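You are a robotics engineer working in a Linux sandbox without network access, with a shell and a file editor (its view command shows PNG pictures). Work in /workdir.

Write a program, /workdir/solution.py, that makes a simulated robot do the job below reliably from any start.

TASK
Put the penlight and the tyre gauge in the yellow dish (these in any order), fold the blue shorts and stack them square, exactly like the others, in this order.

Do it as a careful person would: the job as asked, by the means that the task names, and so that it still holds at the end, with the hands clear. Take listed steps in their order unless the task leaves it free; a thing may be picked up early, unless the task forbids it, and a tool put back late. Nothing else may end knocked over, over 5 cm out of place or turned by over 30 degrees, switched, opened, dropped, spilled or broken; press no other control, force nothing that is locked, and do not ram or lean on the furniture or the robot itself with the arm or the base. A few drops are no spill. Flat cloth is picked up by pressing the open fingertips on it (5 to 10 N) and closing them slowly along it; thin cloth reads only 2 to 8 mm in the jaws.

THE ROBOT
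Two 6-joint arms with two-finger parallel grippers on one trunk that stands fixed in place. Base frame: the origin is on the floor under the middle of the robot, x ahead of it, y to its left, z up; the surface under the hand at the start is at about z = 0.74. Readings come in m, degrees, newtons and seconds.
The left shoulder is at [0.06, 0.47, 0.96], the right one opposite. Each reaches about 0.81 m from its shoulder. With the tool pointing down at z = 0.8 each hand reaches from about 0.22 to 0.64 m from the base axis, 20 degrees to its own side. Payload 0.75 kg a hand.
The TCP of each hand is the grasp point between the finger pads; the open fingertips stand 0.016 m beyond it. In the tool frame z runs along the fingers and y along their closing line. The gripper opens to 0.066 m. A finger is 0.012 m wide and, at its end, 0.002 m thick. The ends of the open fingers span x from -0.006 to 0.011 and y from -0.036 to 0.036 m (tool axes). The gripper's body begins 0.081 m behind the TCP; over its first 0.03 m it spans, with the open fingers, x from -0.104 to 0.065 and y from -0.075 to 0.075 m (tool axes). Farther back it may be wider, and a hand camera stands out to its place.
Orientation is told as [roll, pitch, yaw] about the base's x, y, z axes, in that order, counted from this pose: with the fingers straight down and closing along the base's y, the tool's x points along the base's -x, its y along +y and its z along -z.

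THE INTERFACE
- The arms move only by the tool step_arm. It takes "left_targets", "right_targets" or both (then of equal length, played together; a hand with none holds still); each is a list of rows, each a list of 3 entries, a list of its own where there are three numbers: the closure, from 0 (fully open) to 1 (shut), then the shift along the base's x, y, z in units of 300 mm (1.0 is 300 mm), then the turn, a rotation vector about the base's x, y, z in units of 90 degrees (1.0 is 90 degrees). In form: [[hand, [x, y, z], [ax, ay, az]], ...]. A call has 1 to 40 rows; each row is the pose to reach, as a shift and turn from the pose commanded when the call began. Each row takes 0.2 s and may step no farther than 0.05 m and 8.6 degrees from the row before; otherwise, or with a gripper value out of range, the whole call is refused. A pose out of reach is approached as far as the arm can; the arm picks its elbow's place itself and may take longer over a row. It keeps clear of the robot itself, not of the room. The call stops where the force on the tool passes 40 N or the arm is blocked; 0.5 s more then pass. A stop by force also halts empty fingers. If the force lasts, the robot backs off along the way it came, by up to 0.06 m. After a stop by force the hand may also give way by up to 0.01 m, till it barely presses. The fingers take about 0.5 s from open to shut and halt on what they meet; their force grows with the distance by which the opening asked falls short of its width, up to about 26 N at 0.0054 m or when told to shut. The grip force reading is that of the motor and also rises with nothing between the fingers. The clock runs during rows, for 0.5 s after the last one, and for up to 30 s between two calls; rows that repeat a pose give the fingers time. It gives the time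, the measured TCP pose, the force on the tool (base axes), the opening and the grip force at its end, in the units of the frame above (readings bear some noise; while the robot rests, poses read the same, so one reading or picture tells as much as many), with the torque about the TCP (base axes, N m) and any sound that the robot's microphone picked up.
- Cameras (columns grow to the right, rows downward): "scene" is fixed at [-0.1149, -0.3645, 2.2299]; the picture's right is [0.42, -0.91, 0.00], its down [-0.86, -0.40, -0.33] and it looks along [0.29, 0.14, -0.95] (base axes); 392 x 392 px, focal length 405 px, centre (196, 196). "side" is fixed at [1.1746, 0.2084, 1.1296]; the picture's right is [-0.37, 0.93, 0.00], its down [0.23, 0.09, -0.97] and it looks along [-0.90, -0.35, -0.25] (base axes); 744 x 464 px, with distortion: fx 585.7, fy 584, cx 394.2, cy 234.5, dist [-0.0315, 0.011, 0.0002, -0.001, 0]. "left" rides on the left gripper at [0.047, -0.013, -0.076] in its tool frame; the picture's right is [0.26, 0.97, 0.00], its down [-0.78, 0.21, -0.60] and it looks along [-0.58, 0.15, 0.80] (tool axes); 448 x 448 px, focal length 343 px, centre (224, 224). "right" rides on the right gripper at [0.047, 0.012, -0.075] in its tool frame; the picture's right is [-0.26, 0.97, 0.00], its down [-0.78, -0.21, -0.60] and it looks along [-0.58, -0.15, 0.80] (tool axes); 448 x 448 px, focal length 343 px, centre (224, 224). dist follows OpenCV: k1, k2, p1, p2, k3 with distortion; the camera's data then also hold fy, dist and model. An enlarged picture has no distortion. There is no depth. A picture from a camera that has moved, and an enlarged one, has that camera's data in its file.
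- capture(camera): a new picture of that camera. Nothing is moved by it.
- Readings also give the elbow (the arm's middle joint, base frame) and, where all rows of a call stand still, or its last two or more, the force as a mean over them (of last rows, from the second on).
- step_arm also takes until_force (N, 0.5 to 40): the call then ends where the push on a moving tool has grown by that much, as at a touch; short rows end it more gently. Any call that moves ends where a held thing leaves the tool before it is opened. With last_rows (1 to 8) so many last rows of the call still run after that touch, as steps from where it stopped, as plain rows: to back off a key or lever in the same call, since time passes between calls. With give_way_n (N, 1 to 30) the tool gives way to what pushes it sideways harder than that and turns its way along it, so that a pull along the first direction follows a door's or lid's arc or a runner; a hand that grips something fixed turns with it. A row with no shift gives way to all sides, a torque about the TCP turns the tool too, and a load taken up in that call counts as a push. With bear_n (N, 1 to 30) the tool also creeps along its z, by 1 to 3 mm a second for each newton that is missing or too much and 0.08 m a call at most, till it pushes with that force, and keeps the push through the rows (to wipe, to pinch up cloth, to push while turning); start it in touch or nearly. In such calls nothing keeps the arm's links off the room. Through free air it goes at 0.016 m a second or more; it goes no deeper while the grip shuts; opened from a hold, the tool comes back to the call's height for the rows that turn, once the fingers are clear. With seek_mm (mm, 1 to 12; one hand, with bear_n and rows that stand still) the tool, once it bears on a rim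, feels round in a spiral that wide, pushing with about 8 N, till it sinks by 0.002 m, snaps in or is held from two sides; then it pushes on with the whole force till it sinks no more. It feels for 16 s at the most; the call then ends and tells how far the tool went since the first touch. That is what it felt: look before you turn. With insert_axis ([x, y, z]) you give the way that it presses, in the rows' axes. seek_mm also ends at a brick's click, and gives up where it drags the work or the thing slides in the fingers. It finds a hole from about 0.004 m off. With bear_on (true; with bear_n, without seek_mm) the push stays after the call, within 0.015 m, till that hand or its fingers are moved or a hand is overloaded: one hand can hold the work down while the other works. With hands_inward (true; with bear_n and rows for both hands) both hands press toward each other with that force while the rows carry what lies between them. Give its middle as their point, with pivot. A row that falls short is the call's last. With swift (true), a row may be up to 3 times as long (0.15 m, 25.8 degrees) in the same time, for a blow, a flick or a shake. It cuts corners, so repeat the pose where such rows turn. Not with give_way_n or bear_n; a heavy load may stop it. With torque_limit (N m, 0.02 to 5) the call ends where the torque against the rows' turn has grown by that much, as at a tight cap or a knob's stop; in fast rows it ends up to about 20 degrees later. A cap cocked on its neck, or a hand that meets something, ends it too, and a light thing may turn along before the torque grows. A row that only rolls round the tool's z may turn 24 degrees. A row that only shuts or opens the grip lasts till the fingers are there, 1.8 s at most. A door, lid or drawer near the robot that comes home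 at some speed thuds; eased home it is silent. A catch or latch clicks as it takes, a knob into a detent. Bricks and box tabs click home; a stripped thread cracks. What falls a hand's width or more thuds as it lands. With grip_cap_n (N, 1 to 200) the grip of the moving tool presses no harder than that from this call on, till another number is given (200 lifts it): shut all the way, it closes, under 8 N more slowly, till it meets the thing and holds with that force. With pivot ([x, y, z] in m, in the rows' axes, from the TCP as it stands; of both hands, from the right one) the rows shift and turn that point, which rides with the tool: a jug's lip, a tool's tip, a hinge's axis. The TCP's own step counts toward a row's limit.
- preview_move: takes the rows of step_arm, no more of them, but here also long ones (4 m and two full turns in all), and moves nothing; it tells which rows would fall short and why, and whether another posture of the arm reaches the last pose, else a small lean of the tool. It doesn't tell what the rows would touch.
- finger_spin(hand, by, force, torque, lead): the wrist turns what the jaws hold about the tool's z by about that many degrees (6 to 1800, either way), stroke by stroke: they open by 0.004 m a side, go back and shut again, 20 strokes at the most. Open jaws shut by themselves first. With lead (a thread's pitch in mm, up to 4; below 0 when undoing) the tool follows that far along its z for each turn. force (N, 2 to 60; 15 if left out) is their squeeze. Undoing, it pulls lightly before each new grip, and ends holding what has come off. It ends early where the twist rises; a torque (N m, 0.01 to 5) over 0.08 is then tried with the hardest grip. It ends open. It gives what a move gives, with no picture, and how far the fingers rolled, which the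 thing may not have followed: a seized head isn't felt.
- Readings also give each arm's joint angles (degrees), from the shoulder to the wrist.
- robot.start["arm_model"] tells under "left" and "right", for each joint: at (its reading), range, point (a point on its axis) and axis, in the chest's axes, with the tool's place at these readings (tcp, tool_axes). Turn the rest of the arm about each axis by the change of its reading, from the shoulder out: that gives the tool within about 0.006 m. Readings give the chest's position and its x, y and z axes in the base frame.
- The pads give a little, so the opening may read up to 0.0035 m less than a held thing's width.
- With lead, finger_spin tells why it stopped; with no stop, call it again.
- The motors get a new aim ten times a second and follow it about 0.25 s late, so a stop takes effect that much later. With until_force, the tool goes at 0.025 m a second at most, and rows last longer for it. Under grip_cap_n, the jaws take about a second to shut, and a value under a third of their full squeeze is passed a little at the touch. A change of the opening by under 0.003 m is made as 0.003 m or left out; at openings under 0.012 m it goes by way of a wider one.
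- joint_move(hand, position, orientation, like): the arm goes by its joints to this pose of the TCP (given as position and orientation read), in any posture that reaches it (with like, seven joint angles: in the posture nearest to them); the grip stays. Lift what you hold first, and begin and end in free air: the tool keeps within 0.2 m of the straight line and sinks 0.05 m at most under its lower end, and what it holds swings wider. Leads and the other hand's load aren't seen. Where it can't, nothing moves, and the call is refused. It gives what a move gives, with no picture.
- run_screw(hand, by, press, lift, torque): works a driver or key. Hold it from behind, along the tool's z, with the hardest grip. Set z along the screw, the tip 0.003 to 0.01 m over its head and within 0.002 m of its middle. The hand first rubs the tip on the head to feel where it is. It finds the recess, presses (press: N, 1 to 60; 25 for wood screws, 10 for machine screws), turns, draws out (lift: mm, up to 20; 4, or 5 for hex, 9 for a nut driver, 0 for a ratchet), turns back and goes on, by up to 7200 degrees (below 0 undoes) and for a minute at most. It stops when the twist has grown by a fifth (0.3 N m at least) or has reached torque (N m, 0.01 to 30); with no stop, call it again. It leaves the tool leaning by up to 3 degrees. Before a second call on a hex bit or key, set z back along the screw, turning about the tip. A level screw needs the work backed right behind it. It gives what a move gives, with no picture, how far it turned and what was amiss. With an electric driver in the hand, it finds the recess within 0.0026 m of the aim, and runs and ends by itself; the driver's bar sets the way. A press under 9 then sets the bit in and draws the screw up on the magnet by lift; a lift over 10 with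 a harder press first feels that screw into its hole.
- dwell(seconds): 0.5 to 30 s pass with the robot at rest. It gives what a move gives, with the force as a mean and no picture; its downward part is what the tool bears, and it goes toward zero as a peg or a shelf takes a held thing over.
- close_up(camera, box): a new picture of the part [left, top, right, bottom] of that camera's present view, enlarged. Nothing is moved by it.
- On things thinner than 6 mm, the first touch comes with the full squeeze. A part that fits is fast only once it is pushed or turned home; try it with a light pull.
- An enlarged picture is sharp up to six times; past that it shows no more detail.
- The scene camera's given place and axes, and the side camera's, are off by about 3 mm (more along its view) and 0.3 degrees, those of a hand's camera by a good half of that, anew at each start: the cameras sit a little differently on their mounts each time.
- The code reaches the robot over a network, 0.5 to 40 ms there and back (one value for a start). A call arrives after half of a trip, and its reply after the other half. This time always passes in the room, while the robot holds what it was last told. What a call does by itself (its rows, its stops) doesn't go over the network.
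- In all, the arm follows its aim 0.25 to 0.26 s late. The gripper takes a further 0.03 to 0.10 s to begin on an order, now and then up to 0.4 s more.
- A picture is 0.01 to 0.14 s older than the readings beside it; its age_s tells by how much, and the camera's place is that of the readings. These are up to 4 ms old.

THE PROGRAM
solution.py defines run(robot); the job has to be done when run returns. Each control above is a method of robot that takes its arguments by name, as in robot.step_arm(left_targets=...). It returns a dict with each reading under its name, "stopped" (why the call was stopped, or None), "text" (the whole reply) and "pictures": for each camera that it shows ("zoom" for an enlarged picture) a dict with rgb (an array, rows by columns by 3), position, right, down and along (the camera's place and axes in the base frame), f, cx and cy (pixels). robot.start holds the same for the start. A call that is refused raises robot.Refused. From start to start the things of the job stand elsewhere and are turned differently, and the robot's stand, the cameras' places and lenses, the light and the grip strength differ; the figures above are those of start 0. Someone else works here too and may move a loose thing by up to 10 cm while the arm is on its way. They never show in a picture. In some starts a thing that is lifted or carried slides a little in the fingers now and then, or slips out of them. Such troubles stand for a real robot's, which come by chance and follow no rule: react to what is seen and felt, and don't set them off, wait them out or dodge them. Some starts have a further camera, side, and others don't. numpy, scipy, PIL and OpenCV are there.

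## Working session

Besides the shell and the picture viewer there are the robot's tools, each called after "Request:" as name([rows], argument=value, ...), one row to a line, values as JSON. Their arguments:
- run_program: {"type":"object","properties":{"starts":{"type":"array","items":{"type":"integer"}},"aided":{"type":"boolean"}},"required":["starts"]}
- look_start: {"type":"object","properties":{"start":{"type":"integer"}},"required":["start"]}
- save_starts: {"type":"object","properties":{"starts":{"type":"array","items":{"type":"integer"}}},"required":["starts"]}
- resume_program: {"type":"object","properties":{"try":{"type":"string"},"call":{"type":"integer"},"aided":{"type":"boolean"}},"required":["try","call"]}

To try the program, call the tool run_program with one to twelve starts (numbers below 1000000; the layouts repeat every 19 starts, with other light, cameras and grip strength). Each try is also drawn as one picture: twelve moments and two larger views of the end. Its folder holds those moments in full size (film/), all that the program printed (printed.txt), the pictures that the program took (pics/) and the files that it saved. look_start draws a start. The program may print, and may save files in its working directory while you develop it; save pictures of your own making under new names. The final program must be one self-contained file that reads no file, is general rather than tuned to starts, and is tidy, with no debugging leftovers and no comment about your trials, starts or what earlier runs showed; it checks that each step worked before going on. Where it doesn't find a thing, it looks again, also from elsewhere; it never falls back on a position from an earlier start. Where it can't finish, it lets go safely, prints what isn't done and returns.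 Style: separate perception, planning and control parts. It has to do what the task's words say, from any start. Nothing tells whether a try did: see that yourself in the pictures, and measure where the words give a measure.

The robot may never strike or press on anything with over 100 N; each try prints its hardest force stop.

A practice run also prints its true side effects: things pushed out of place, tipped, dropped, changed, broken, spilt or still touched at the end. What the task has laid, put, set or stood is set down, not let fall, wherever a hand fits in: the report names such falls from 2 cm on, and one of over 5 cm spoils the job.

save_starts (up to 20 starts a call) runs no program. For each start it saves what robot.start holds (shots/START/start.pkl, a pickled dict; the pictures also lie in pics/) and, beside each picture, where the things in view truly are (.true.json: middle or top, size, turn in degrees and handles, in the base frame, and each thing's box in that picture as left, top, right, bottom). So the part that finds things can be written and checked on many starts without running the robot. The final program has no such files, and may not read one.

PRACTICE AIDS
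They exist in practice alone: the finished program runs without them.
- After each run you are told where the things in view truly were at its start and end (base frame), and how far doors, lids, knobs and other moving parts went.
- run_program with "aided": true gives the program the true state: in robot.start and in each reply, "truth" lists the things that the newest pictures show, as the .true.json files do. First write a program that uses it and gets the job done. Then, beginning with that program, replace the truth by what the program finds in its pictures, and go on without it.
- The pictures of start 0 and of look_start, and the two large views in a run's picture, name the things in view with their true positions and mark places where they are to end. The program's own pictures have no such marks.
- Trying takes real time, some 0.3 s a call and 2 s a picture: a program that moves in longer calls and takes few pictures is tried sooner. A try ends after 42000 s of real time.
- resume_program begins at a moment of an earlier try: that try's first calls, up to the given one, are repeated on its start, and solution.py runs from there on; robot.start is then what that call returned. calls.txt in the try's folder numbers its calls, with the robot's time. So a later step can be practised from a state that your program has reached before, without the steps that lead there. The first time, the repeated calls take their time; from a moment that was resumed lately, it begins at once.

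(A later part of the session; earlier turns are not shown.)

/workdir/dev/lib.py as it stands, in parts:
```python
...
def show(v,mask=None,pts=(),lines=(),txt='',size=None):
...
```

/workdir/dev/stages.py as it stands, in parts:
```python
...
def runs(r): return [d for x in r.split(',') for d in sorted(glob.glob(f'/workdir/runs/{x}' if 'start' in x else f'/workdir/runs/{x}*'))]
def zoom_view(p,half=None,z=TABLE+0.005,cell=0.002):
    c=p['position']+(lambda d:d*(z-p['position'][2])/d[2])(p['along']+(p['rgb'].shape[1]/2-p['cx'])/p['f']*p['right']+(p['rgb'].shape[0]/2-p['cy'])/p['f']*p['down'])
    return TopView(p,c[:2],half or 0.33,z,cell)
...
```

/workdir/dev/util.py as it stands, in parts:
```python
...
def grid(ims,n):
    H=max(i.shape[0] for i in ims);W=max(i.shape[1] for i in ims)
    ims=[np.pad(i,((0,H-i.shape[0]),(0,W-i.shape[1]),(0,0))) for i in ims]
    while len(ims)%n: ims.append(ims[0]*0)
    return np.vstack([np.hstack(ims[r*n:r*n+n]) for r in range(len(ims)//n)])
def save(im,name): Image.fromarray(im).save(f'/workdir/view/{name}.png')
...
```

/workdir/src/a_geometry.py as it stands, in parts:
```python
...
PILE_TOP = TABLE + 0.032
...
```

Request:
run_program(starts=[8,16,18,12], aided=true)

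```text
start 8: the program ran to its end; ended at 34 s after 24 calls; force stops 0; side effects: work shorts pile was pushed out of place; picture: runs/023_start8/film.png
truly, at the start (base frame, m): penlight middle [0.439, 0.425, 0.751], turned 111.0 degrees; yellow dish inside top [0.42, -0.37, 0.744], turned -90.0 degrees; tyre gauge middle [0.399, 0.305, 0.749], turned 105.0 degrees; blue shorts middle [0.621, 0.473, 0.777], its own corners (two of the hem, then the upper outer ends) [[0.609, 0.428, 0.745], [0.74, 0.432, 0.745], [0.742, 0.537, 0.75], [0.594, 0.567, 0.746]], the middle of its top edge [0.697, 0.49, 0.745], 18% lying open
truly, at the end (base frame, m): penlight middle [0.439, 0.425, 0.751], turned 111.0 degrees; yellow dish inside top [0.412, -0.371, 0.744], turned -86.0 degrees; tyre gauge middle [0.399, 0.305, 0.749], turned 105.0 degrees; blue shorts middle [0.621, 0.473, 0.777], its own corners (two of the hem, then the upper outer ends) [[0.609, 0.428, 0.745], [0.74, 0.432, 0.745], [0.742, 0.537, 0.75], [0.594, 0.567, 0.746]], the middle of its top edge [0.697, 0.49, 0.745], 18% lying open
ERR ValueError('attempt to get argmin of an empty sequence')

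start 16: the program ran to its end; ended at 77 s after 68 calls; force stops 0; side effects: work shorts pile was pushed out of place; shorts finds was pushed out of place; picture: runs/023_start16/film.png
truly, at the start (base frame, m): penlight middle [0.319, 0.287, 0.751], turned 78.0 degrees; yellow dish inside top [0.32, -0.47, 0.744], turned -90.0 degrees; tyre gauge middle [0.319, 0.458, 0.749], turned 155.0 degrees; blue shorts middle [0.55, 0.32, 0.777], its own corners (two of the hem, then the upper outer ends) [[0.558, 0.274, 0.745], [0.674, 0.334, 0.745], [0.632, 0.429, 0.75], [0.486, 0.395, 0.746]], the middle of its top edge [0.611, 0.369, 0.745], 18% lying open; grey laundry tray middle [0.566, 0.334, 0.762], turned 23.0 degrees
truly, at the end (base frame, m): penlight middle [0.319, 0.287, 0.751], turned 78.0 degrees; yellow dish inside top [0.329, -0.419, 0.744], turned -90.0 degrees; tyre gauge middle [0.319, 0.458, 0.749], turned 155.0 degrees; blue shorts middle [0.55, 0.32, 0.777], its own corners (two of the hem, then the upper outer ends) [[0.558, 0.274, 0.745], [0.674, 0.334, 0.745], [0.632, 0.429, 0.75], [0.486, 0.395, 0.746]], the middle of its top edge [0.611, 0.369, 0.745], 18% lying open

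start 18: the program ran to its end; ended at 75 s after 67 calls; force stops 0; side effects: work shorts pile was pushed out of place; picture: runs/023_start18/film.png
truly, at the start (base frame, m): penlight middle [0.245, 0.14, 0.751], turned 156.0 degrees; yellow dish inside top [0.27, -0.62, 0.744], turned -90.0 degrees; tyre gauge middle [0.244, 0.372, 0.749], turned 61.0 degrees; blue shorts middle [0.448, 0.265, 0.777], its own corners (two of the hem, then the upper outer ends) [[0.432, 0.221, 0.745], [0.563, 0.217, 0.745], [0.572, 0.321, 0.75], [0.427, 0.361, 0.746]], the middle of its top edge [0.525, 0.278, 0.745], 18% lying open; grey laundry tray middle [0.469, 0.269, 0.762], turned -6.0 degrees
truly, at the end (base frame, m): penlight middle [0.245, 0.14, 0.751], turned 156.0 degrees; yellow dish inside top [0.27, -0.62, 0.744], turned -90.0 degrees; tyre gauge middle [0.244, 0.372, 0.749], turned 61.0 degrees; blue shorts middle [0.448, 0.265, 0.777], its own corners (two of the hem, then the upper outer ends) [[0.432, 0.221, 0.745], [0.563, 0.217, 0.745], [0.572, 0.321, 0.75], [0.427, 0.361, 0.746]], the middle of its top edge [0.525, 0.278, 0.745], 18% lying open; yellow dish middle [0.27, -0.62, 0.752], turned -90.0 degrees

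start 12: the program ran to its end; ended at 80 s after 63 calls; force stops 0; side effects: work shorts pile was pushed out of place; shorts finds was pushed out of place; picture: runs/023_start12/film.png
truly, at the start (base frame, m): penlight middle [0.296, 0.483, 0.751], turned 156.0 degrees; yellow dish inside top [0.32, -0.47, 0.744], turned -90.0 degrees; tyre gauge middle [0.33, 0.408, 0.749], turned -32.0 degrees; blue shorts middle [0.556, 0.4, 0.777], its own corners (two of the hem, then the upper outer ends) [[0.535, 0.359, 0.745], [0.663, 0.337, 0.745], [0.686, 0.439, 0.75], [0.548, 0.498, 0.746]], the middle of its top edge [0.634, 0.402, 0.745], 18% lying open; grey laundry tray middle [0.577, 0.402, 0.762], turned -14.0 degrees
truly, at the end (base frame, m): penlight middle [0.296, 0.483, 0.751], turned 156.0 degrees; yellow dish inside top [0.288, -0.567, 0.744], turned -119.0 degrees; tyre gauge middle [0.33, 0.408, 0.749], turned -32.0 degrees; blue shorts middle [0.556, 0.4, 0.777], its own corners (two of the hem, then the upper outer ends) [[0.535, 0.359, 0.745], [0.663, 0.337, 0.745], [0.686, 0.439, 0.75], [0.548, 0.498, 0.746]], the middle of its top edge [0.634, 0.402, 0.745], 18% lying open; yellow dish middle [0.288, -0.567, 0.752], turned -119.0 degrees
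```

```bash
cd /workdir; for s in 8 16 18 12; do echo == $s; grep -E "^PILE|^DRAG|^TIP|\] main" runs/023_start$s/log.txt | cut -c1-200; done; cat > /tmp/v.py <<'E'
exec(open('/workdir/dev/stages.py').read().split("if __name__")[0])
ims=[]
for d in runs('023'):
    fs=sorted(glob.glob(d+'/pics/*zoom*.png'))[::2]; row=[show(zoom_view(pic(f),0.3,PILE_TOP),size=240,txt=d[-7:]) for f in fs][:6]
    ims+=row+[row[0]*0]*(6-len(row))
save(grid(ims,6),'a')
E
python3 /tmp/v.py
```

```text
== 8
PILE F([ 0.637 -0.205] -15.3) []
#10 [13.5 rt11] main<run | r [ 0.623 -0.182  0.787] e[  7 -11   6] F[-4 -8  6] o0.0302 g1 y-15 t17
DRAG [ 0.657 -0.282  0.774] [ 0.627 -0.183  0.772]
PILE F([ 0.613 -0.113] -24.3) []
#17 [27.4 rt24] main<run | r [ 0.575 -0.095  0.787] e[ 18 -17  13] F[-2 -7 12] o0.0302 g1 y-25 t22
DRAG [ 0.625 -0.192  0.773] [ 0.58  -0.097  0.773]
PILE F([ 0.554 -0.012] -21.7) []
== 16
PILE F([ 0.398 -0.406] 11.5) []
#13 [14.1 rt13] main<run | r [ 0.415 -0.361  0.786] e[ 2 -5 10] F[ 6 -4  8] o0.0292 g0 y11 t1
DRAG [ 0.453 -0.466  0.774] [ 0.415 -0.361  0.771]
PILE F([ 0.375 -0.301] -1.0) []
#22 [27.0 rt25] main<run | r [ 0.359 -0.266  0.787] e[ 5 -4 16] F[ 4 -4 11] o0.0289 g0 y-1 t2
DRAG [ 0.415 -0.37   0.77 ] [ 0.359 -0.266  0.771]
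PILE F([ 0.316 -0.199] -0.4) []
TIP [ 0.412 -0.315  0.74 ] from [ 0.416 -0.199] way [-0.007 -1.   ]
PILE F([ 0.314 -0.347] 7.0) []
TIP [ 0.395 -0.431  0.751] from [ 0.325 -0.437] way [0.993 0.121]
PILE F([ 0.428 -0.332] -4.7) []
TIP [ 0.569 -0.563  0.74 ] from [ 0.573 -0.642] way [-0.006  1.   ]
PILE F([ 0.392 -0.234] 1.2) []
== 18
PILE F([ 0.537 -0.457] -19.1) []
#12 [13.2 rt13] main<run | r [ 0.517 -0.436  0.786] e[ 1 -8 10] F[ 5 -2  8] o0.0308 g1 y-20 t1
DRAG [ 0.553 -0.535  0.77 ] [ 0.518 -0.436  0.77 ]
PILE F([ 0.501 -0.36 ] -19.1) []
#21 [25.9 rt26] main<run | r [ 0.463 -0.336  0.786] e[ 6 -7 19] F[ 6 -3 12] o0.0311 g2 y-19 t2
DRAG [ 0.518 -0.438  0.77 ] [ 0.464 -0.336  0.77 ]
PILE F([ 0.442 -0.261] -18.3) []
TIP [ 0.497 -0.397  0.74 ] from [ 0.537 -0.292] way [-0.315 -0.949]
PILE F([ 0.394 -0.408] -6.7) []
TIP [ 0.445 -0.502  0.75 ] from [ 0.384 -0.498] way [ 0.993 -0.116]
PILE F([ 0.477 -0.418] -15.8) []
TIP [ 0.57  -0.668  0.74 ] from [ 0.559 -0.75 ] way [0.188 0.982]
PILE F([ 0.459 -0.317] -9.3) []
== 12
PILE F([ 0.448 -0.262] 6.4) []
#12 [14.3 rt12] main<run | r [ 0.46  -0.222  0.786] e[ 3 -8  9] F[-1 -6  7] o0.0302 g2 y6 t1
DRAG [ 0.496 -0.325  0.774] [ 0.461 -0.222  0.77 ]
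PILE F([ 0.436 -0.177] -7.4) []
#20 [27.8 rt25] main<run | r [ 0.414 -0.148  0.785] e[ 6 -8 11] F[-1 -6 11] o0.0302 g2 y-8 t2
DRAG [ 0.468 -0.252  0.77 ] [ 0.414 -0.148  0.769]
PILE F([ 0.391 -0.073] -12.7) []
TIP [ 0.459 -0.205  0.739] from [ 0.489 -0.095] way [-0.22  -0.975]
PILE F([ 0.356 -0.228] -2.1) []
TIP [ 0.418 -0.321  0.745] from [ 0.353 -0.318] way [ 0.999 -0.036]
PILE F([ 0.449 -0.232] -10.9) []
TIP [ 0.566 -0.461  0.741] from [ 0.56  -0.556] way [0.103 0.995]
PILE F([ 0.417 -0.131] -3.6) []
```

View /workdir/view/a.png

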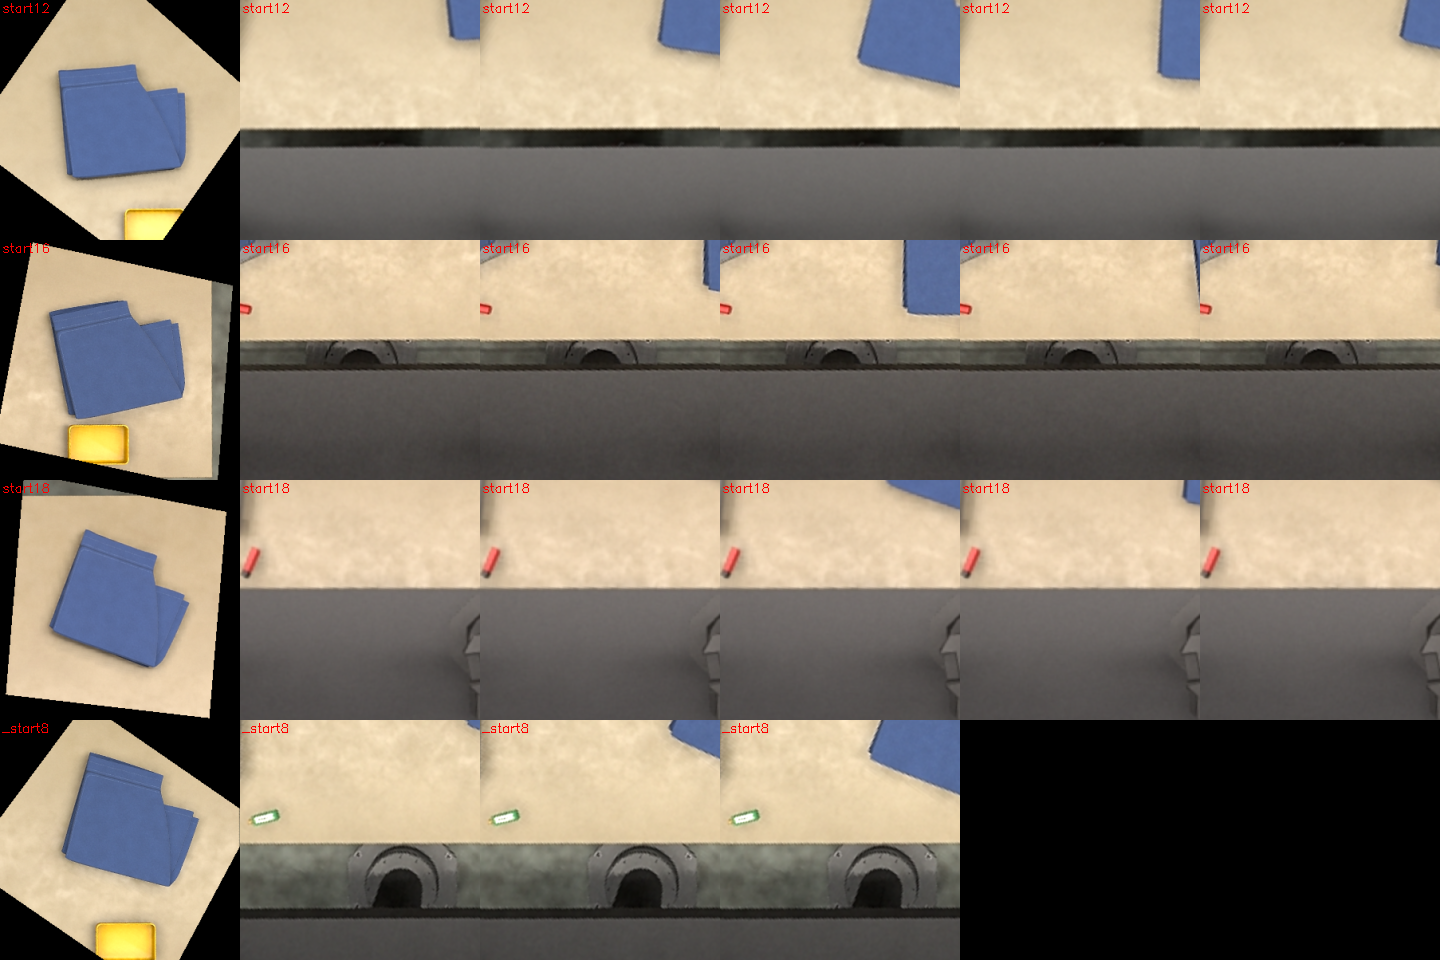

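```bash
cd /workdir; ls runs/023_start16/pics | head -30; sed -i 's/\[::2\]/[1::2]/' /tmp/v.py; python3 /tmp/v.py; grep -E "poke" runs/023_start16/log.txt | cut -c1-150 | head -20
```

```text
000_left.json
000_left.png
000_right.json
000_right.png
000_scene.json
000_scene.png
000_side.json
000_side.png
003_scene.json
003_scene.png
004_scene.json
004_scene.png
005_scene.json
005_scene.png
006_zoom.json
006_zoom.png
007_scene.json
007_scene.png
008_zoom.json
008_zoom.png
009_zoom.json
009_zoom.png
020_scene.json
020_scene.png
021_zoom.json
021_zoom.png
022_zoom.json
022_zoom.png
032_scene.json
032_scene.png
#27 [37.0 rt33] poke<main | r [ 0.413 -0.166  0.835] e[-3 -2 12] F[-1 -2  1] o0.0 g18 y89 t2
#28 [37.7 rt33] lower<poke | r [ 0.417 -0.163  0.799] e[-2  0 13] F[-1 -1  1] o0.0 g18 y89 t2
#29 [38.6 rt34] lower<poke | r [ 0.418 -0.161  0.777] e[ 0  3 14] F[1 1 2] o0.0 g18 y89 t2
#30 [39.4 rt35] lower<poke | r [ 0.415 -0.165  0.771] e[-2  2 12] F[1 1 1] o0.0 g18 y89 t2
#31 [40.1 rt35] lower<poke | r [ 0.415 -0.166  0.767] e[-4  0 12] F[-2 -1  1] o0.0 g18 y89 t2
#32 [40.8 rt36] lower<poke | r [ 0.415 -0.166  0.762] e[-5 -1 11] F[-3 -2  2] o0.0 g19 y89 t2
#33 [42.8 rt38] poke<main | r [ 0.413 -0.315  0.756] e[-6  4  5] F[4 6 0] o0.0 g18 y90 t3
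#34 [43.5 rt39] poke<main | r [ 0.416 -0.302  0.761] e[-3 -2 10] F[-3 -1  1] o0.0 g19 y89 t2
#35 [44.4 rt40] withdraw<poke | r [ 0.412 -0.3    0.835] e[-7  0 -6] F[ 0 -1 -2] o0.0 g18 y89 t4
#39 [52.1 rt46] poke<main | r [ 0.291 -0.439  0.841] e[ 2  2 18] F[1 0 2] o0.0 g18 y7 t2
#40 [52.8 rt47] lower<poke | r [ 0.29  -0.441  0.798] e[ 2  3 18] F[1 1 2] o0.0 g19 y7 t2
#41 [53.7 rt47] lower<poke | r [ 0.288 -0.442  0.78 ] e[ 0  3 17] F[1 1 3] o0.0 g18 y7 t2
#42 [54.4 rt48] lower<poke | r [ 0.287 -0.442  0.776] e[-3  2 17] F[0 1 2] o0.0 g18 y7 t2
#43 [55.2 rt48] lower<poke | r [ 0.286 -0.442  0.77 ] e[-6  1 15] F[-2  0  2] o0.0 g18 y7 t2
#44 [55.9 rt49] lower<poke | r [ 0.289 -0.442  0.765] e[-6  1 14] F[-4  0  4] o0.0 g19 y7 t2
#45 [57.5 rt52] poke<main | r [ 0.395 -0.431  0.767] e[-5 -1 16] F[-6 -1  3] o0.0 g19 y7 t2
#46 [58.2 rt52] poke<main | r [ 0.376 -0.432  0.76 ] e[-4  0  9] F[ 3 -1  0] o0.0 g18 y7 t2
#47 [59.2 rt53] withdraw<poke | r [ 0.374 -0.43   0.844] e[-6  2  3] F[ 0  0 -2] o0.0 g19 y7 t2
#51 [65.8 rt58] poke<main | r [ 0.57  -0.676  0.838] e[-3  1 15] F[ 1 -1  2] o0.0 g19 y-90 t1
#52 [66.5 rt59] lower<poke | r [ 0.573 -0.675  0.797] e[-3  3 14] F[ 1 -1  1] o0.0 g19 y-90 t1
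```

View /workdir/view/a.png

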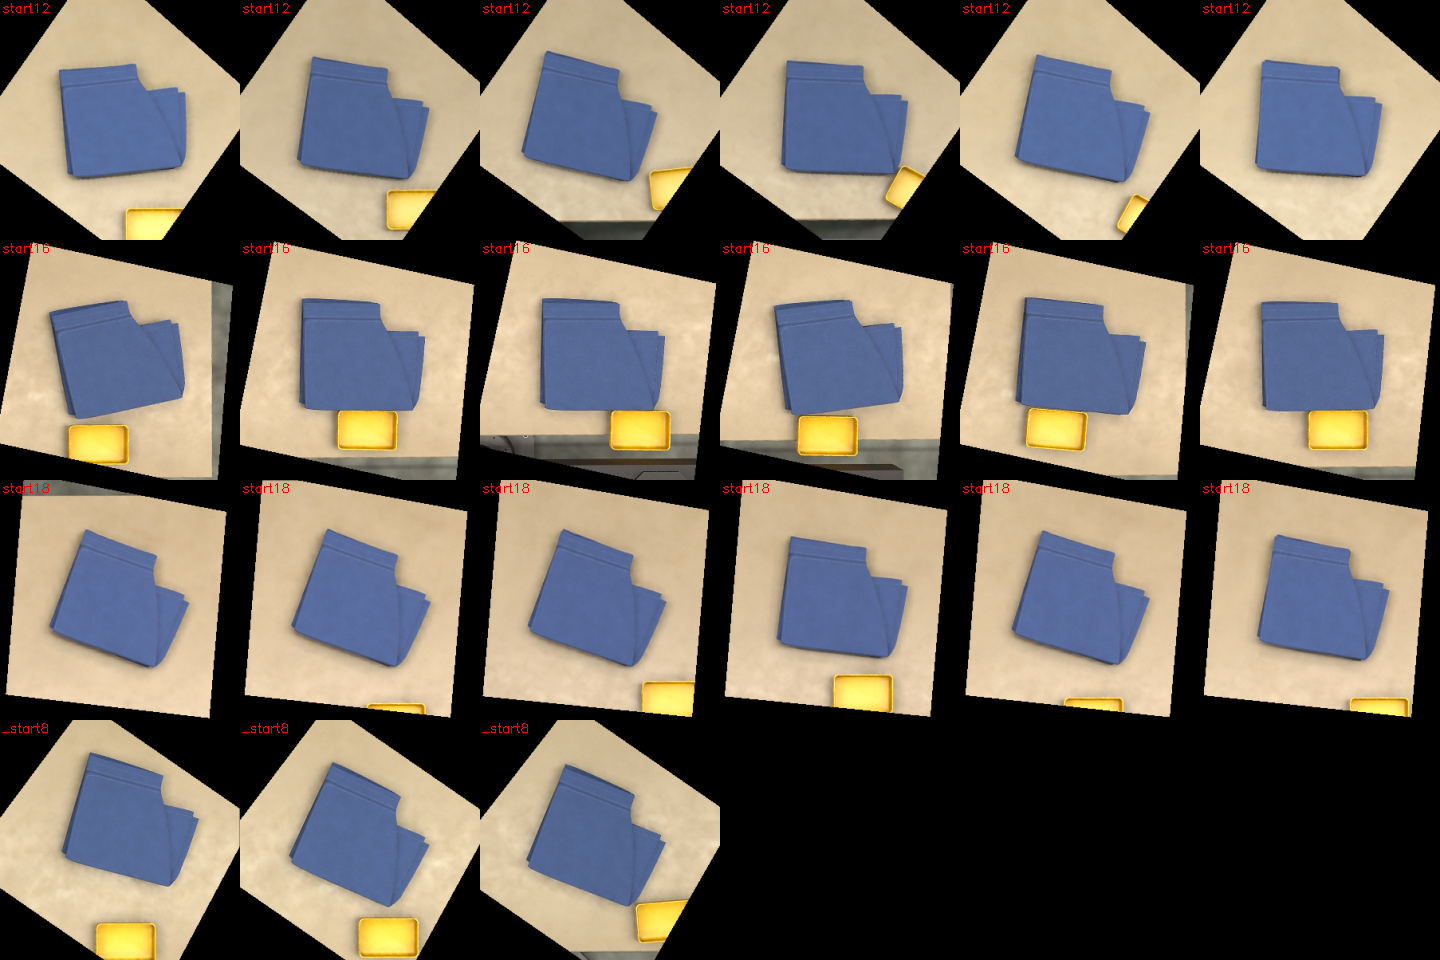

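```bash
cd /workdir; for s in 38 42 56 41 46 51; do echo == $s; awk '/STAGE halved/,/STAGE packed/' runs/022_start$s/log.txt | grep -E "cloth|press<|shut<|\] pinch<|tighten|stretch" | sed 's/ rt[0-9]*//; s/ y-\?[0-9]* t/ t/g' | cut -c1-175; done; python3 dev/stages.py 022_start38,022_start42,022_start56,022_start41 360 4 halved:left:0 halved:right:0
```

```text
== 38
#165 close_up scene cloth [[0.515, -0.285, 0.748], [0.509, -0.308, 0.741], [0.417, 0.144, 0.741], [0.44, 0.142, 0.783]] neck [0.301, 0.125, 0.756] open 0.48 top 0.799
#169 [229.4] press<pinch | l [ 0.285 -0.104  0.761] e[4 4 9] F[ 0 -3 18] o0.0556 g1 t17 | r [ 0.511 -0.111  0.763] e[ 1 -5 10] F[-6 -5 16] o0.0554 g0 t1
#170 [231.8] shut<pinch | l [ 0.287 -0.104  0.761] e[6 3 9] F[-1  5 14] o0.0047 g33 t17 | r [ 0.511 -0.106  0.762] e[0 0 8] F[ 3  3 18] o0.0036 g33 t1
#171 [232.7] pinch<fold_across | l [ 0.28  -0.086  0.761] e[  1  13 -26] F[ 3 -9  0] o0.0047 g32 t15 | r [ 0.499 -0.119  0.763] e[ -9  -6 -25] F[5 6 1] o0.0036 g33 t3
#173 [237.8] stretch<fold_across | l [0.482 0.014 1.02 ] e[ -3  -4 -40] F[  6 -11   0] o0.0047 g33 t32 | r [ 0.482 -0.224  1.035] e[ -4   6 -26] F[6 8 2] o0.0034 g33 t4
== 42
#164 close_up scene cloth [[0.581, -0.192, 0.745], [0.468, -0.192, 0.742], [0.406, 0.162, 0.741], [0.497, 0.249, 0.764]] neck [0.338, 0.2, 0.765] open 0.44 top 0.786
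#168 [225.5] press<pinch | l [ 0.347 -0.005  0.76 ] e[2 3 9] F[-3  6 12] o0.0562 g0 t37 | r [ 0.551 -0.017  0.76 ] e[-2 -3 13] F[-5 -6  6] o0.0564 g0 t28
#169 [226.4] press<pinch | l [ 0.348 -0.005  0.76 ] e[2 2 9] F[-2  6 12] o0.0562 g0 t37 | r [ 0.553 -0.015  0.759] e[ 1  0 19] F[-6 -6 10] o0.0564 g0 t29
#170 [228.4] shut<pinch | l [ 0.35  -0.007  0.761] e[ 4  1 10] F[ 0  3 12] o0.0088 g29 t37 | r [ 0.552 -0.011  0.759] e[-1  3 18] F[-4 -4  9] o0.0036 g29 t29
#171 [229.5] pinch<fold_across | l [0.344 0.003 0.766] e[ -1   6 -19] F[ 4 -5 -2] o0.0065 g24 t36 | r [ 0.543 -0.021  0.763] e[ -8  -4 -23] F[ 6  7 -2] o0.0036 g29 t26
#173 [234.5] stretch<fold_across | l [0.542 0.091 1.03 ] e[ -4 -14 -31] F[  8 -10   1] o0.0047 g19 t27 | r [ 0.543 -0.108  1.04 ] e[ -3  15 -20] F[ 7 11  2] o0.0036 g30 t23
== 56
#244 close_up scene cloth [[0.492, -0.331, 0.745], [0.418, -0.198, 0.742], [0.466, 0.124, 0.741], [0.479, 0.115, 0.759]] neck [0.3, 0.178, 0.765] open 0.47 top 0.793
#248 [359.6] press<pinch | l [ 0.313 -0.096  0.763] e[ 6  6 12] F[-3  9 16] o0.0549 g0 t20 | r [ 0.522 -0.122  0.76 ] e[ -2 -10   6] F[-8 -6 17] o0.056 g1 t1
#249 [361.9] shut<pinch | l [ 0.311 -0.101  0.761] e[4 2 9] F[ 0  0 13] o0.0021 g31 t21 | r [ 0.525 -0.119  0.76 ] e[ 2 -7  7] F[ 2  0 18] o0.0038 g31 t0
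#250 [362.8] pinch<fold_across | l [ 0.304 -0.078  0.761] e[ -3  14 -26] F[  3 -10   2] o0.0021 g31 t19 | r [ 0.508 -0.132  0.761] e[-10 -12 -27] F[7 6 2] o0.0038 g31 t4
#252 [367.6] stretch<fold_across | l [0.5   0.005 1.024] e[ -5  -4 -36] F[  6 -12   2] o0.0021 g31 t38 | r [ 0.5   -0.219  1.028] e[ -5   3 -32] F[ 7 10  1] o0.0035 g31 t2
== 41
#215 close_up scene cloth [[0.503, -0.273, 0.753], [0.512, -0.269, 0.744], [0.39, 0.144, 0.745], [0.407, 0.16, 0.777]] neck [0.279, 0.15, 0.744] open 0.44 top 0.784
#219 [277.4] press<pinch | l [ 0.284 -0.092  0.765] e[ 3  1 13] F[-5 10 17] o0.056 g2 t12 | r [ 0.495 -0.092  0.758] e[-2  3  4] F[-7 -7 17] o0.0564 g0 t1
#220 [279.9] shut<pinch | l [ 0.284 -0.094  0.763] e[ 3 -1 10] F[-1  5 12] o0.003 g34 t12 | r [ 0.497 -0.087  0.759] e[-1  8  6] F[-3 -2 15] o0.0064 g28 t2
#221 [280.9] pinch<fold_across | l [ 0.279 -0.079  0.765] e[ -1   8 -23] F[ 3 -8  3] o0.003 g32 t11 | r [ 0.485 -0.097  0.76 ] e[ -8   0 -28] F[6 6 3] o0.0062 g28 t2
#223 [285.6] stretch<fold_across | l [0.478 0.025 1.027] e[  0   0 -34] F[ 6 -6  2] o0.0028 g33 t27 | r [ 0.476 -0.203  1.025] e[ -2   6 -34] F[6 5 1] o0.0058 g26 t3
#224 [286.4] stretch<fold_across | l [0.475 0.032 1.026] e[ -3  -5 -35] F[  6 -11   1] o0.0028 g33 t27 | r [ 0.473 -0.21   1.025] e[ -5  10 -33] F[6 8 1] o0.0058 g26 t3
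== 46
#159 close_up scene cloth [[0.57, -0.148, 0.746], [0.599, -0.211, 0.742], [0.47, 0.151, 0.741], [0.54, 0.172, 0.777]] neck [0.372, 0.132, 0.757] open 0.43 top 0.79
#163 [219.3] press<pinch | l [ 0.378 -0.062  0.763] e[ 4  0 15] F[-4  5 14] o0.0558 g0 t41 | r [ 0.604 -0.072  0.758] e[-1 -3 12] F[-4 -4  8] o0.0563 g0 t32
#164 [221.3] shut<pinch | l [ 0.378 -0.066  0.763] e[ 4 -4 15] F[ 0  1 12] o0.0082 g23 t42 | r [ 0.605 -0.07   0.758] e[ 0 -1 12] F[-2 -3  6] o0.0063 g13 t33
#165 [222.2] pinch<fold_across | l [ 0.372 -0.053  0.765] e[ -1   5 -19] F[ 3 -6  0] o0.0071 g21 t40 | r [ 0.596 -0.076  0.764] e[ -7  -4 -21] F[ 5  5 -3] o0.0061 g13 t30
#166 [223.1] tighten<pinch | r [ 0.595 -0.078  0.764] e[ -8  -6 -22] F[ 6  6 -1] o0.0058 g21 t30
#168 [228.4] stretch<fold_across | l [0.585 0.05  1.027] e[ -2 -12 -34] F[ 7 -8  0] o0.0063 g18 t42 | r [ 0.588 -0.18   1.039] e[  0  10 -21] F[8 8 0] o0.0054 g21 t23
== 51
#138 close_up scene cloth [[0.622, -0.205, 0.791], [0.615, -0.208, 0.774], [0.51, 0.124, 0.741], [0.528, 0.212, 0.766]] neck [0.381, 0.117, 0.768] open 0.45 top 0.793
#142 [197.5] press<pinch | l [ 0.386 -0.046  0.764] e[ 3  1 14] F[-4  7 13] o0.0563 g0 t33 | r [ 0.619 -0.045  0.761] e[ 4  4 18] F[-5 -6 13] o0.0561 g0 t38
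#143 [199.8] shut<pinch | l [ 0.388 -0.049  0.764] e[ 5 -2 14] F[-1  4 12] o0.0045 g33 t34 | r [ 0.618 -0.04   0.761] e[ 3  9 17] F[ 1  3 14] o0.0046 g26 t39
#144 [201.2] pinch<fold_across | l [ 0.379 -0.035  0.765] e[ -3   6 -21] F[ 3 -7 -1] o0.0042 g33 t32 | r [ 0.605 -0.052  0.762] e[ -6   0 -22] F[4 6 0] o0.0044 g25 t35
#146 [206.2] stretch<fold_across | l [0.597 0.079 1.035] e[  1  -3 -26] F[ 6 -4  0] o0.0037 g33 t42 | r [ 0.597 -0.168  1.032] e[  2   4 -27] F[7 5 1] o0.0039 g24 t26
#147 [207.0] stretch<fold_across | l [0.594 0.083 1.03 ] e[ -1 -11 -32] F[ 8 -8  0] o0.0038 g34 t42 | r [ 0.594 -0.173  1.031] e[ -1  11 -28] F[7 8 2] o0.0039 g24 t27
```

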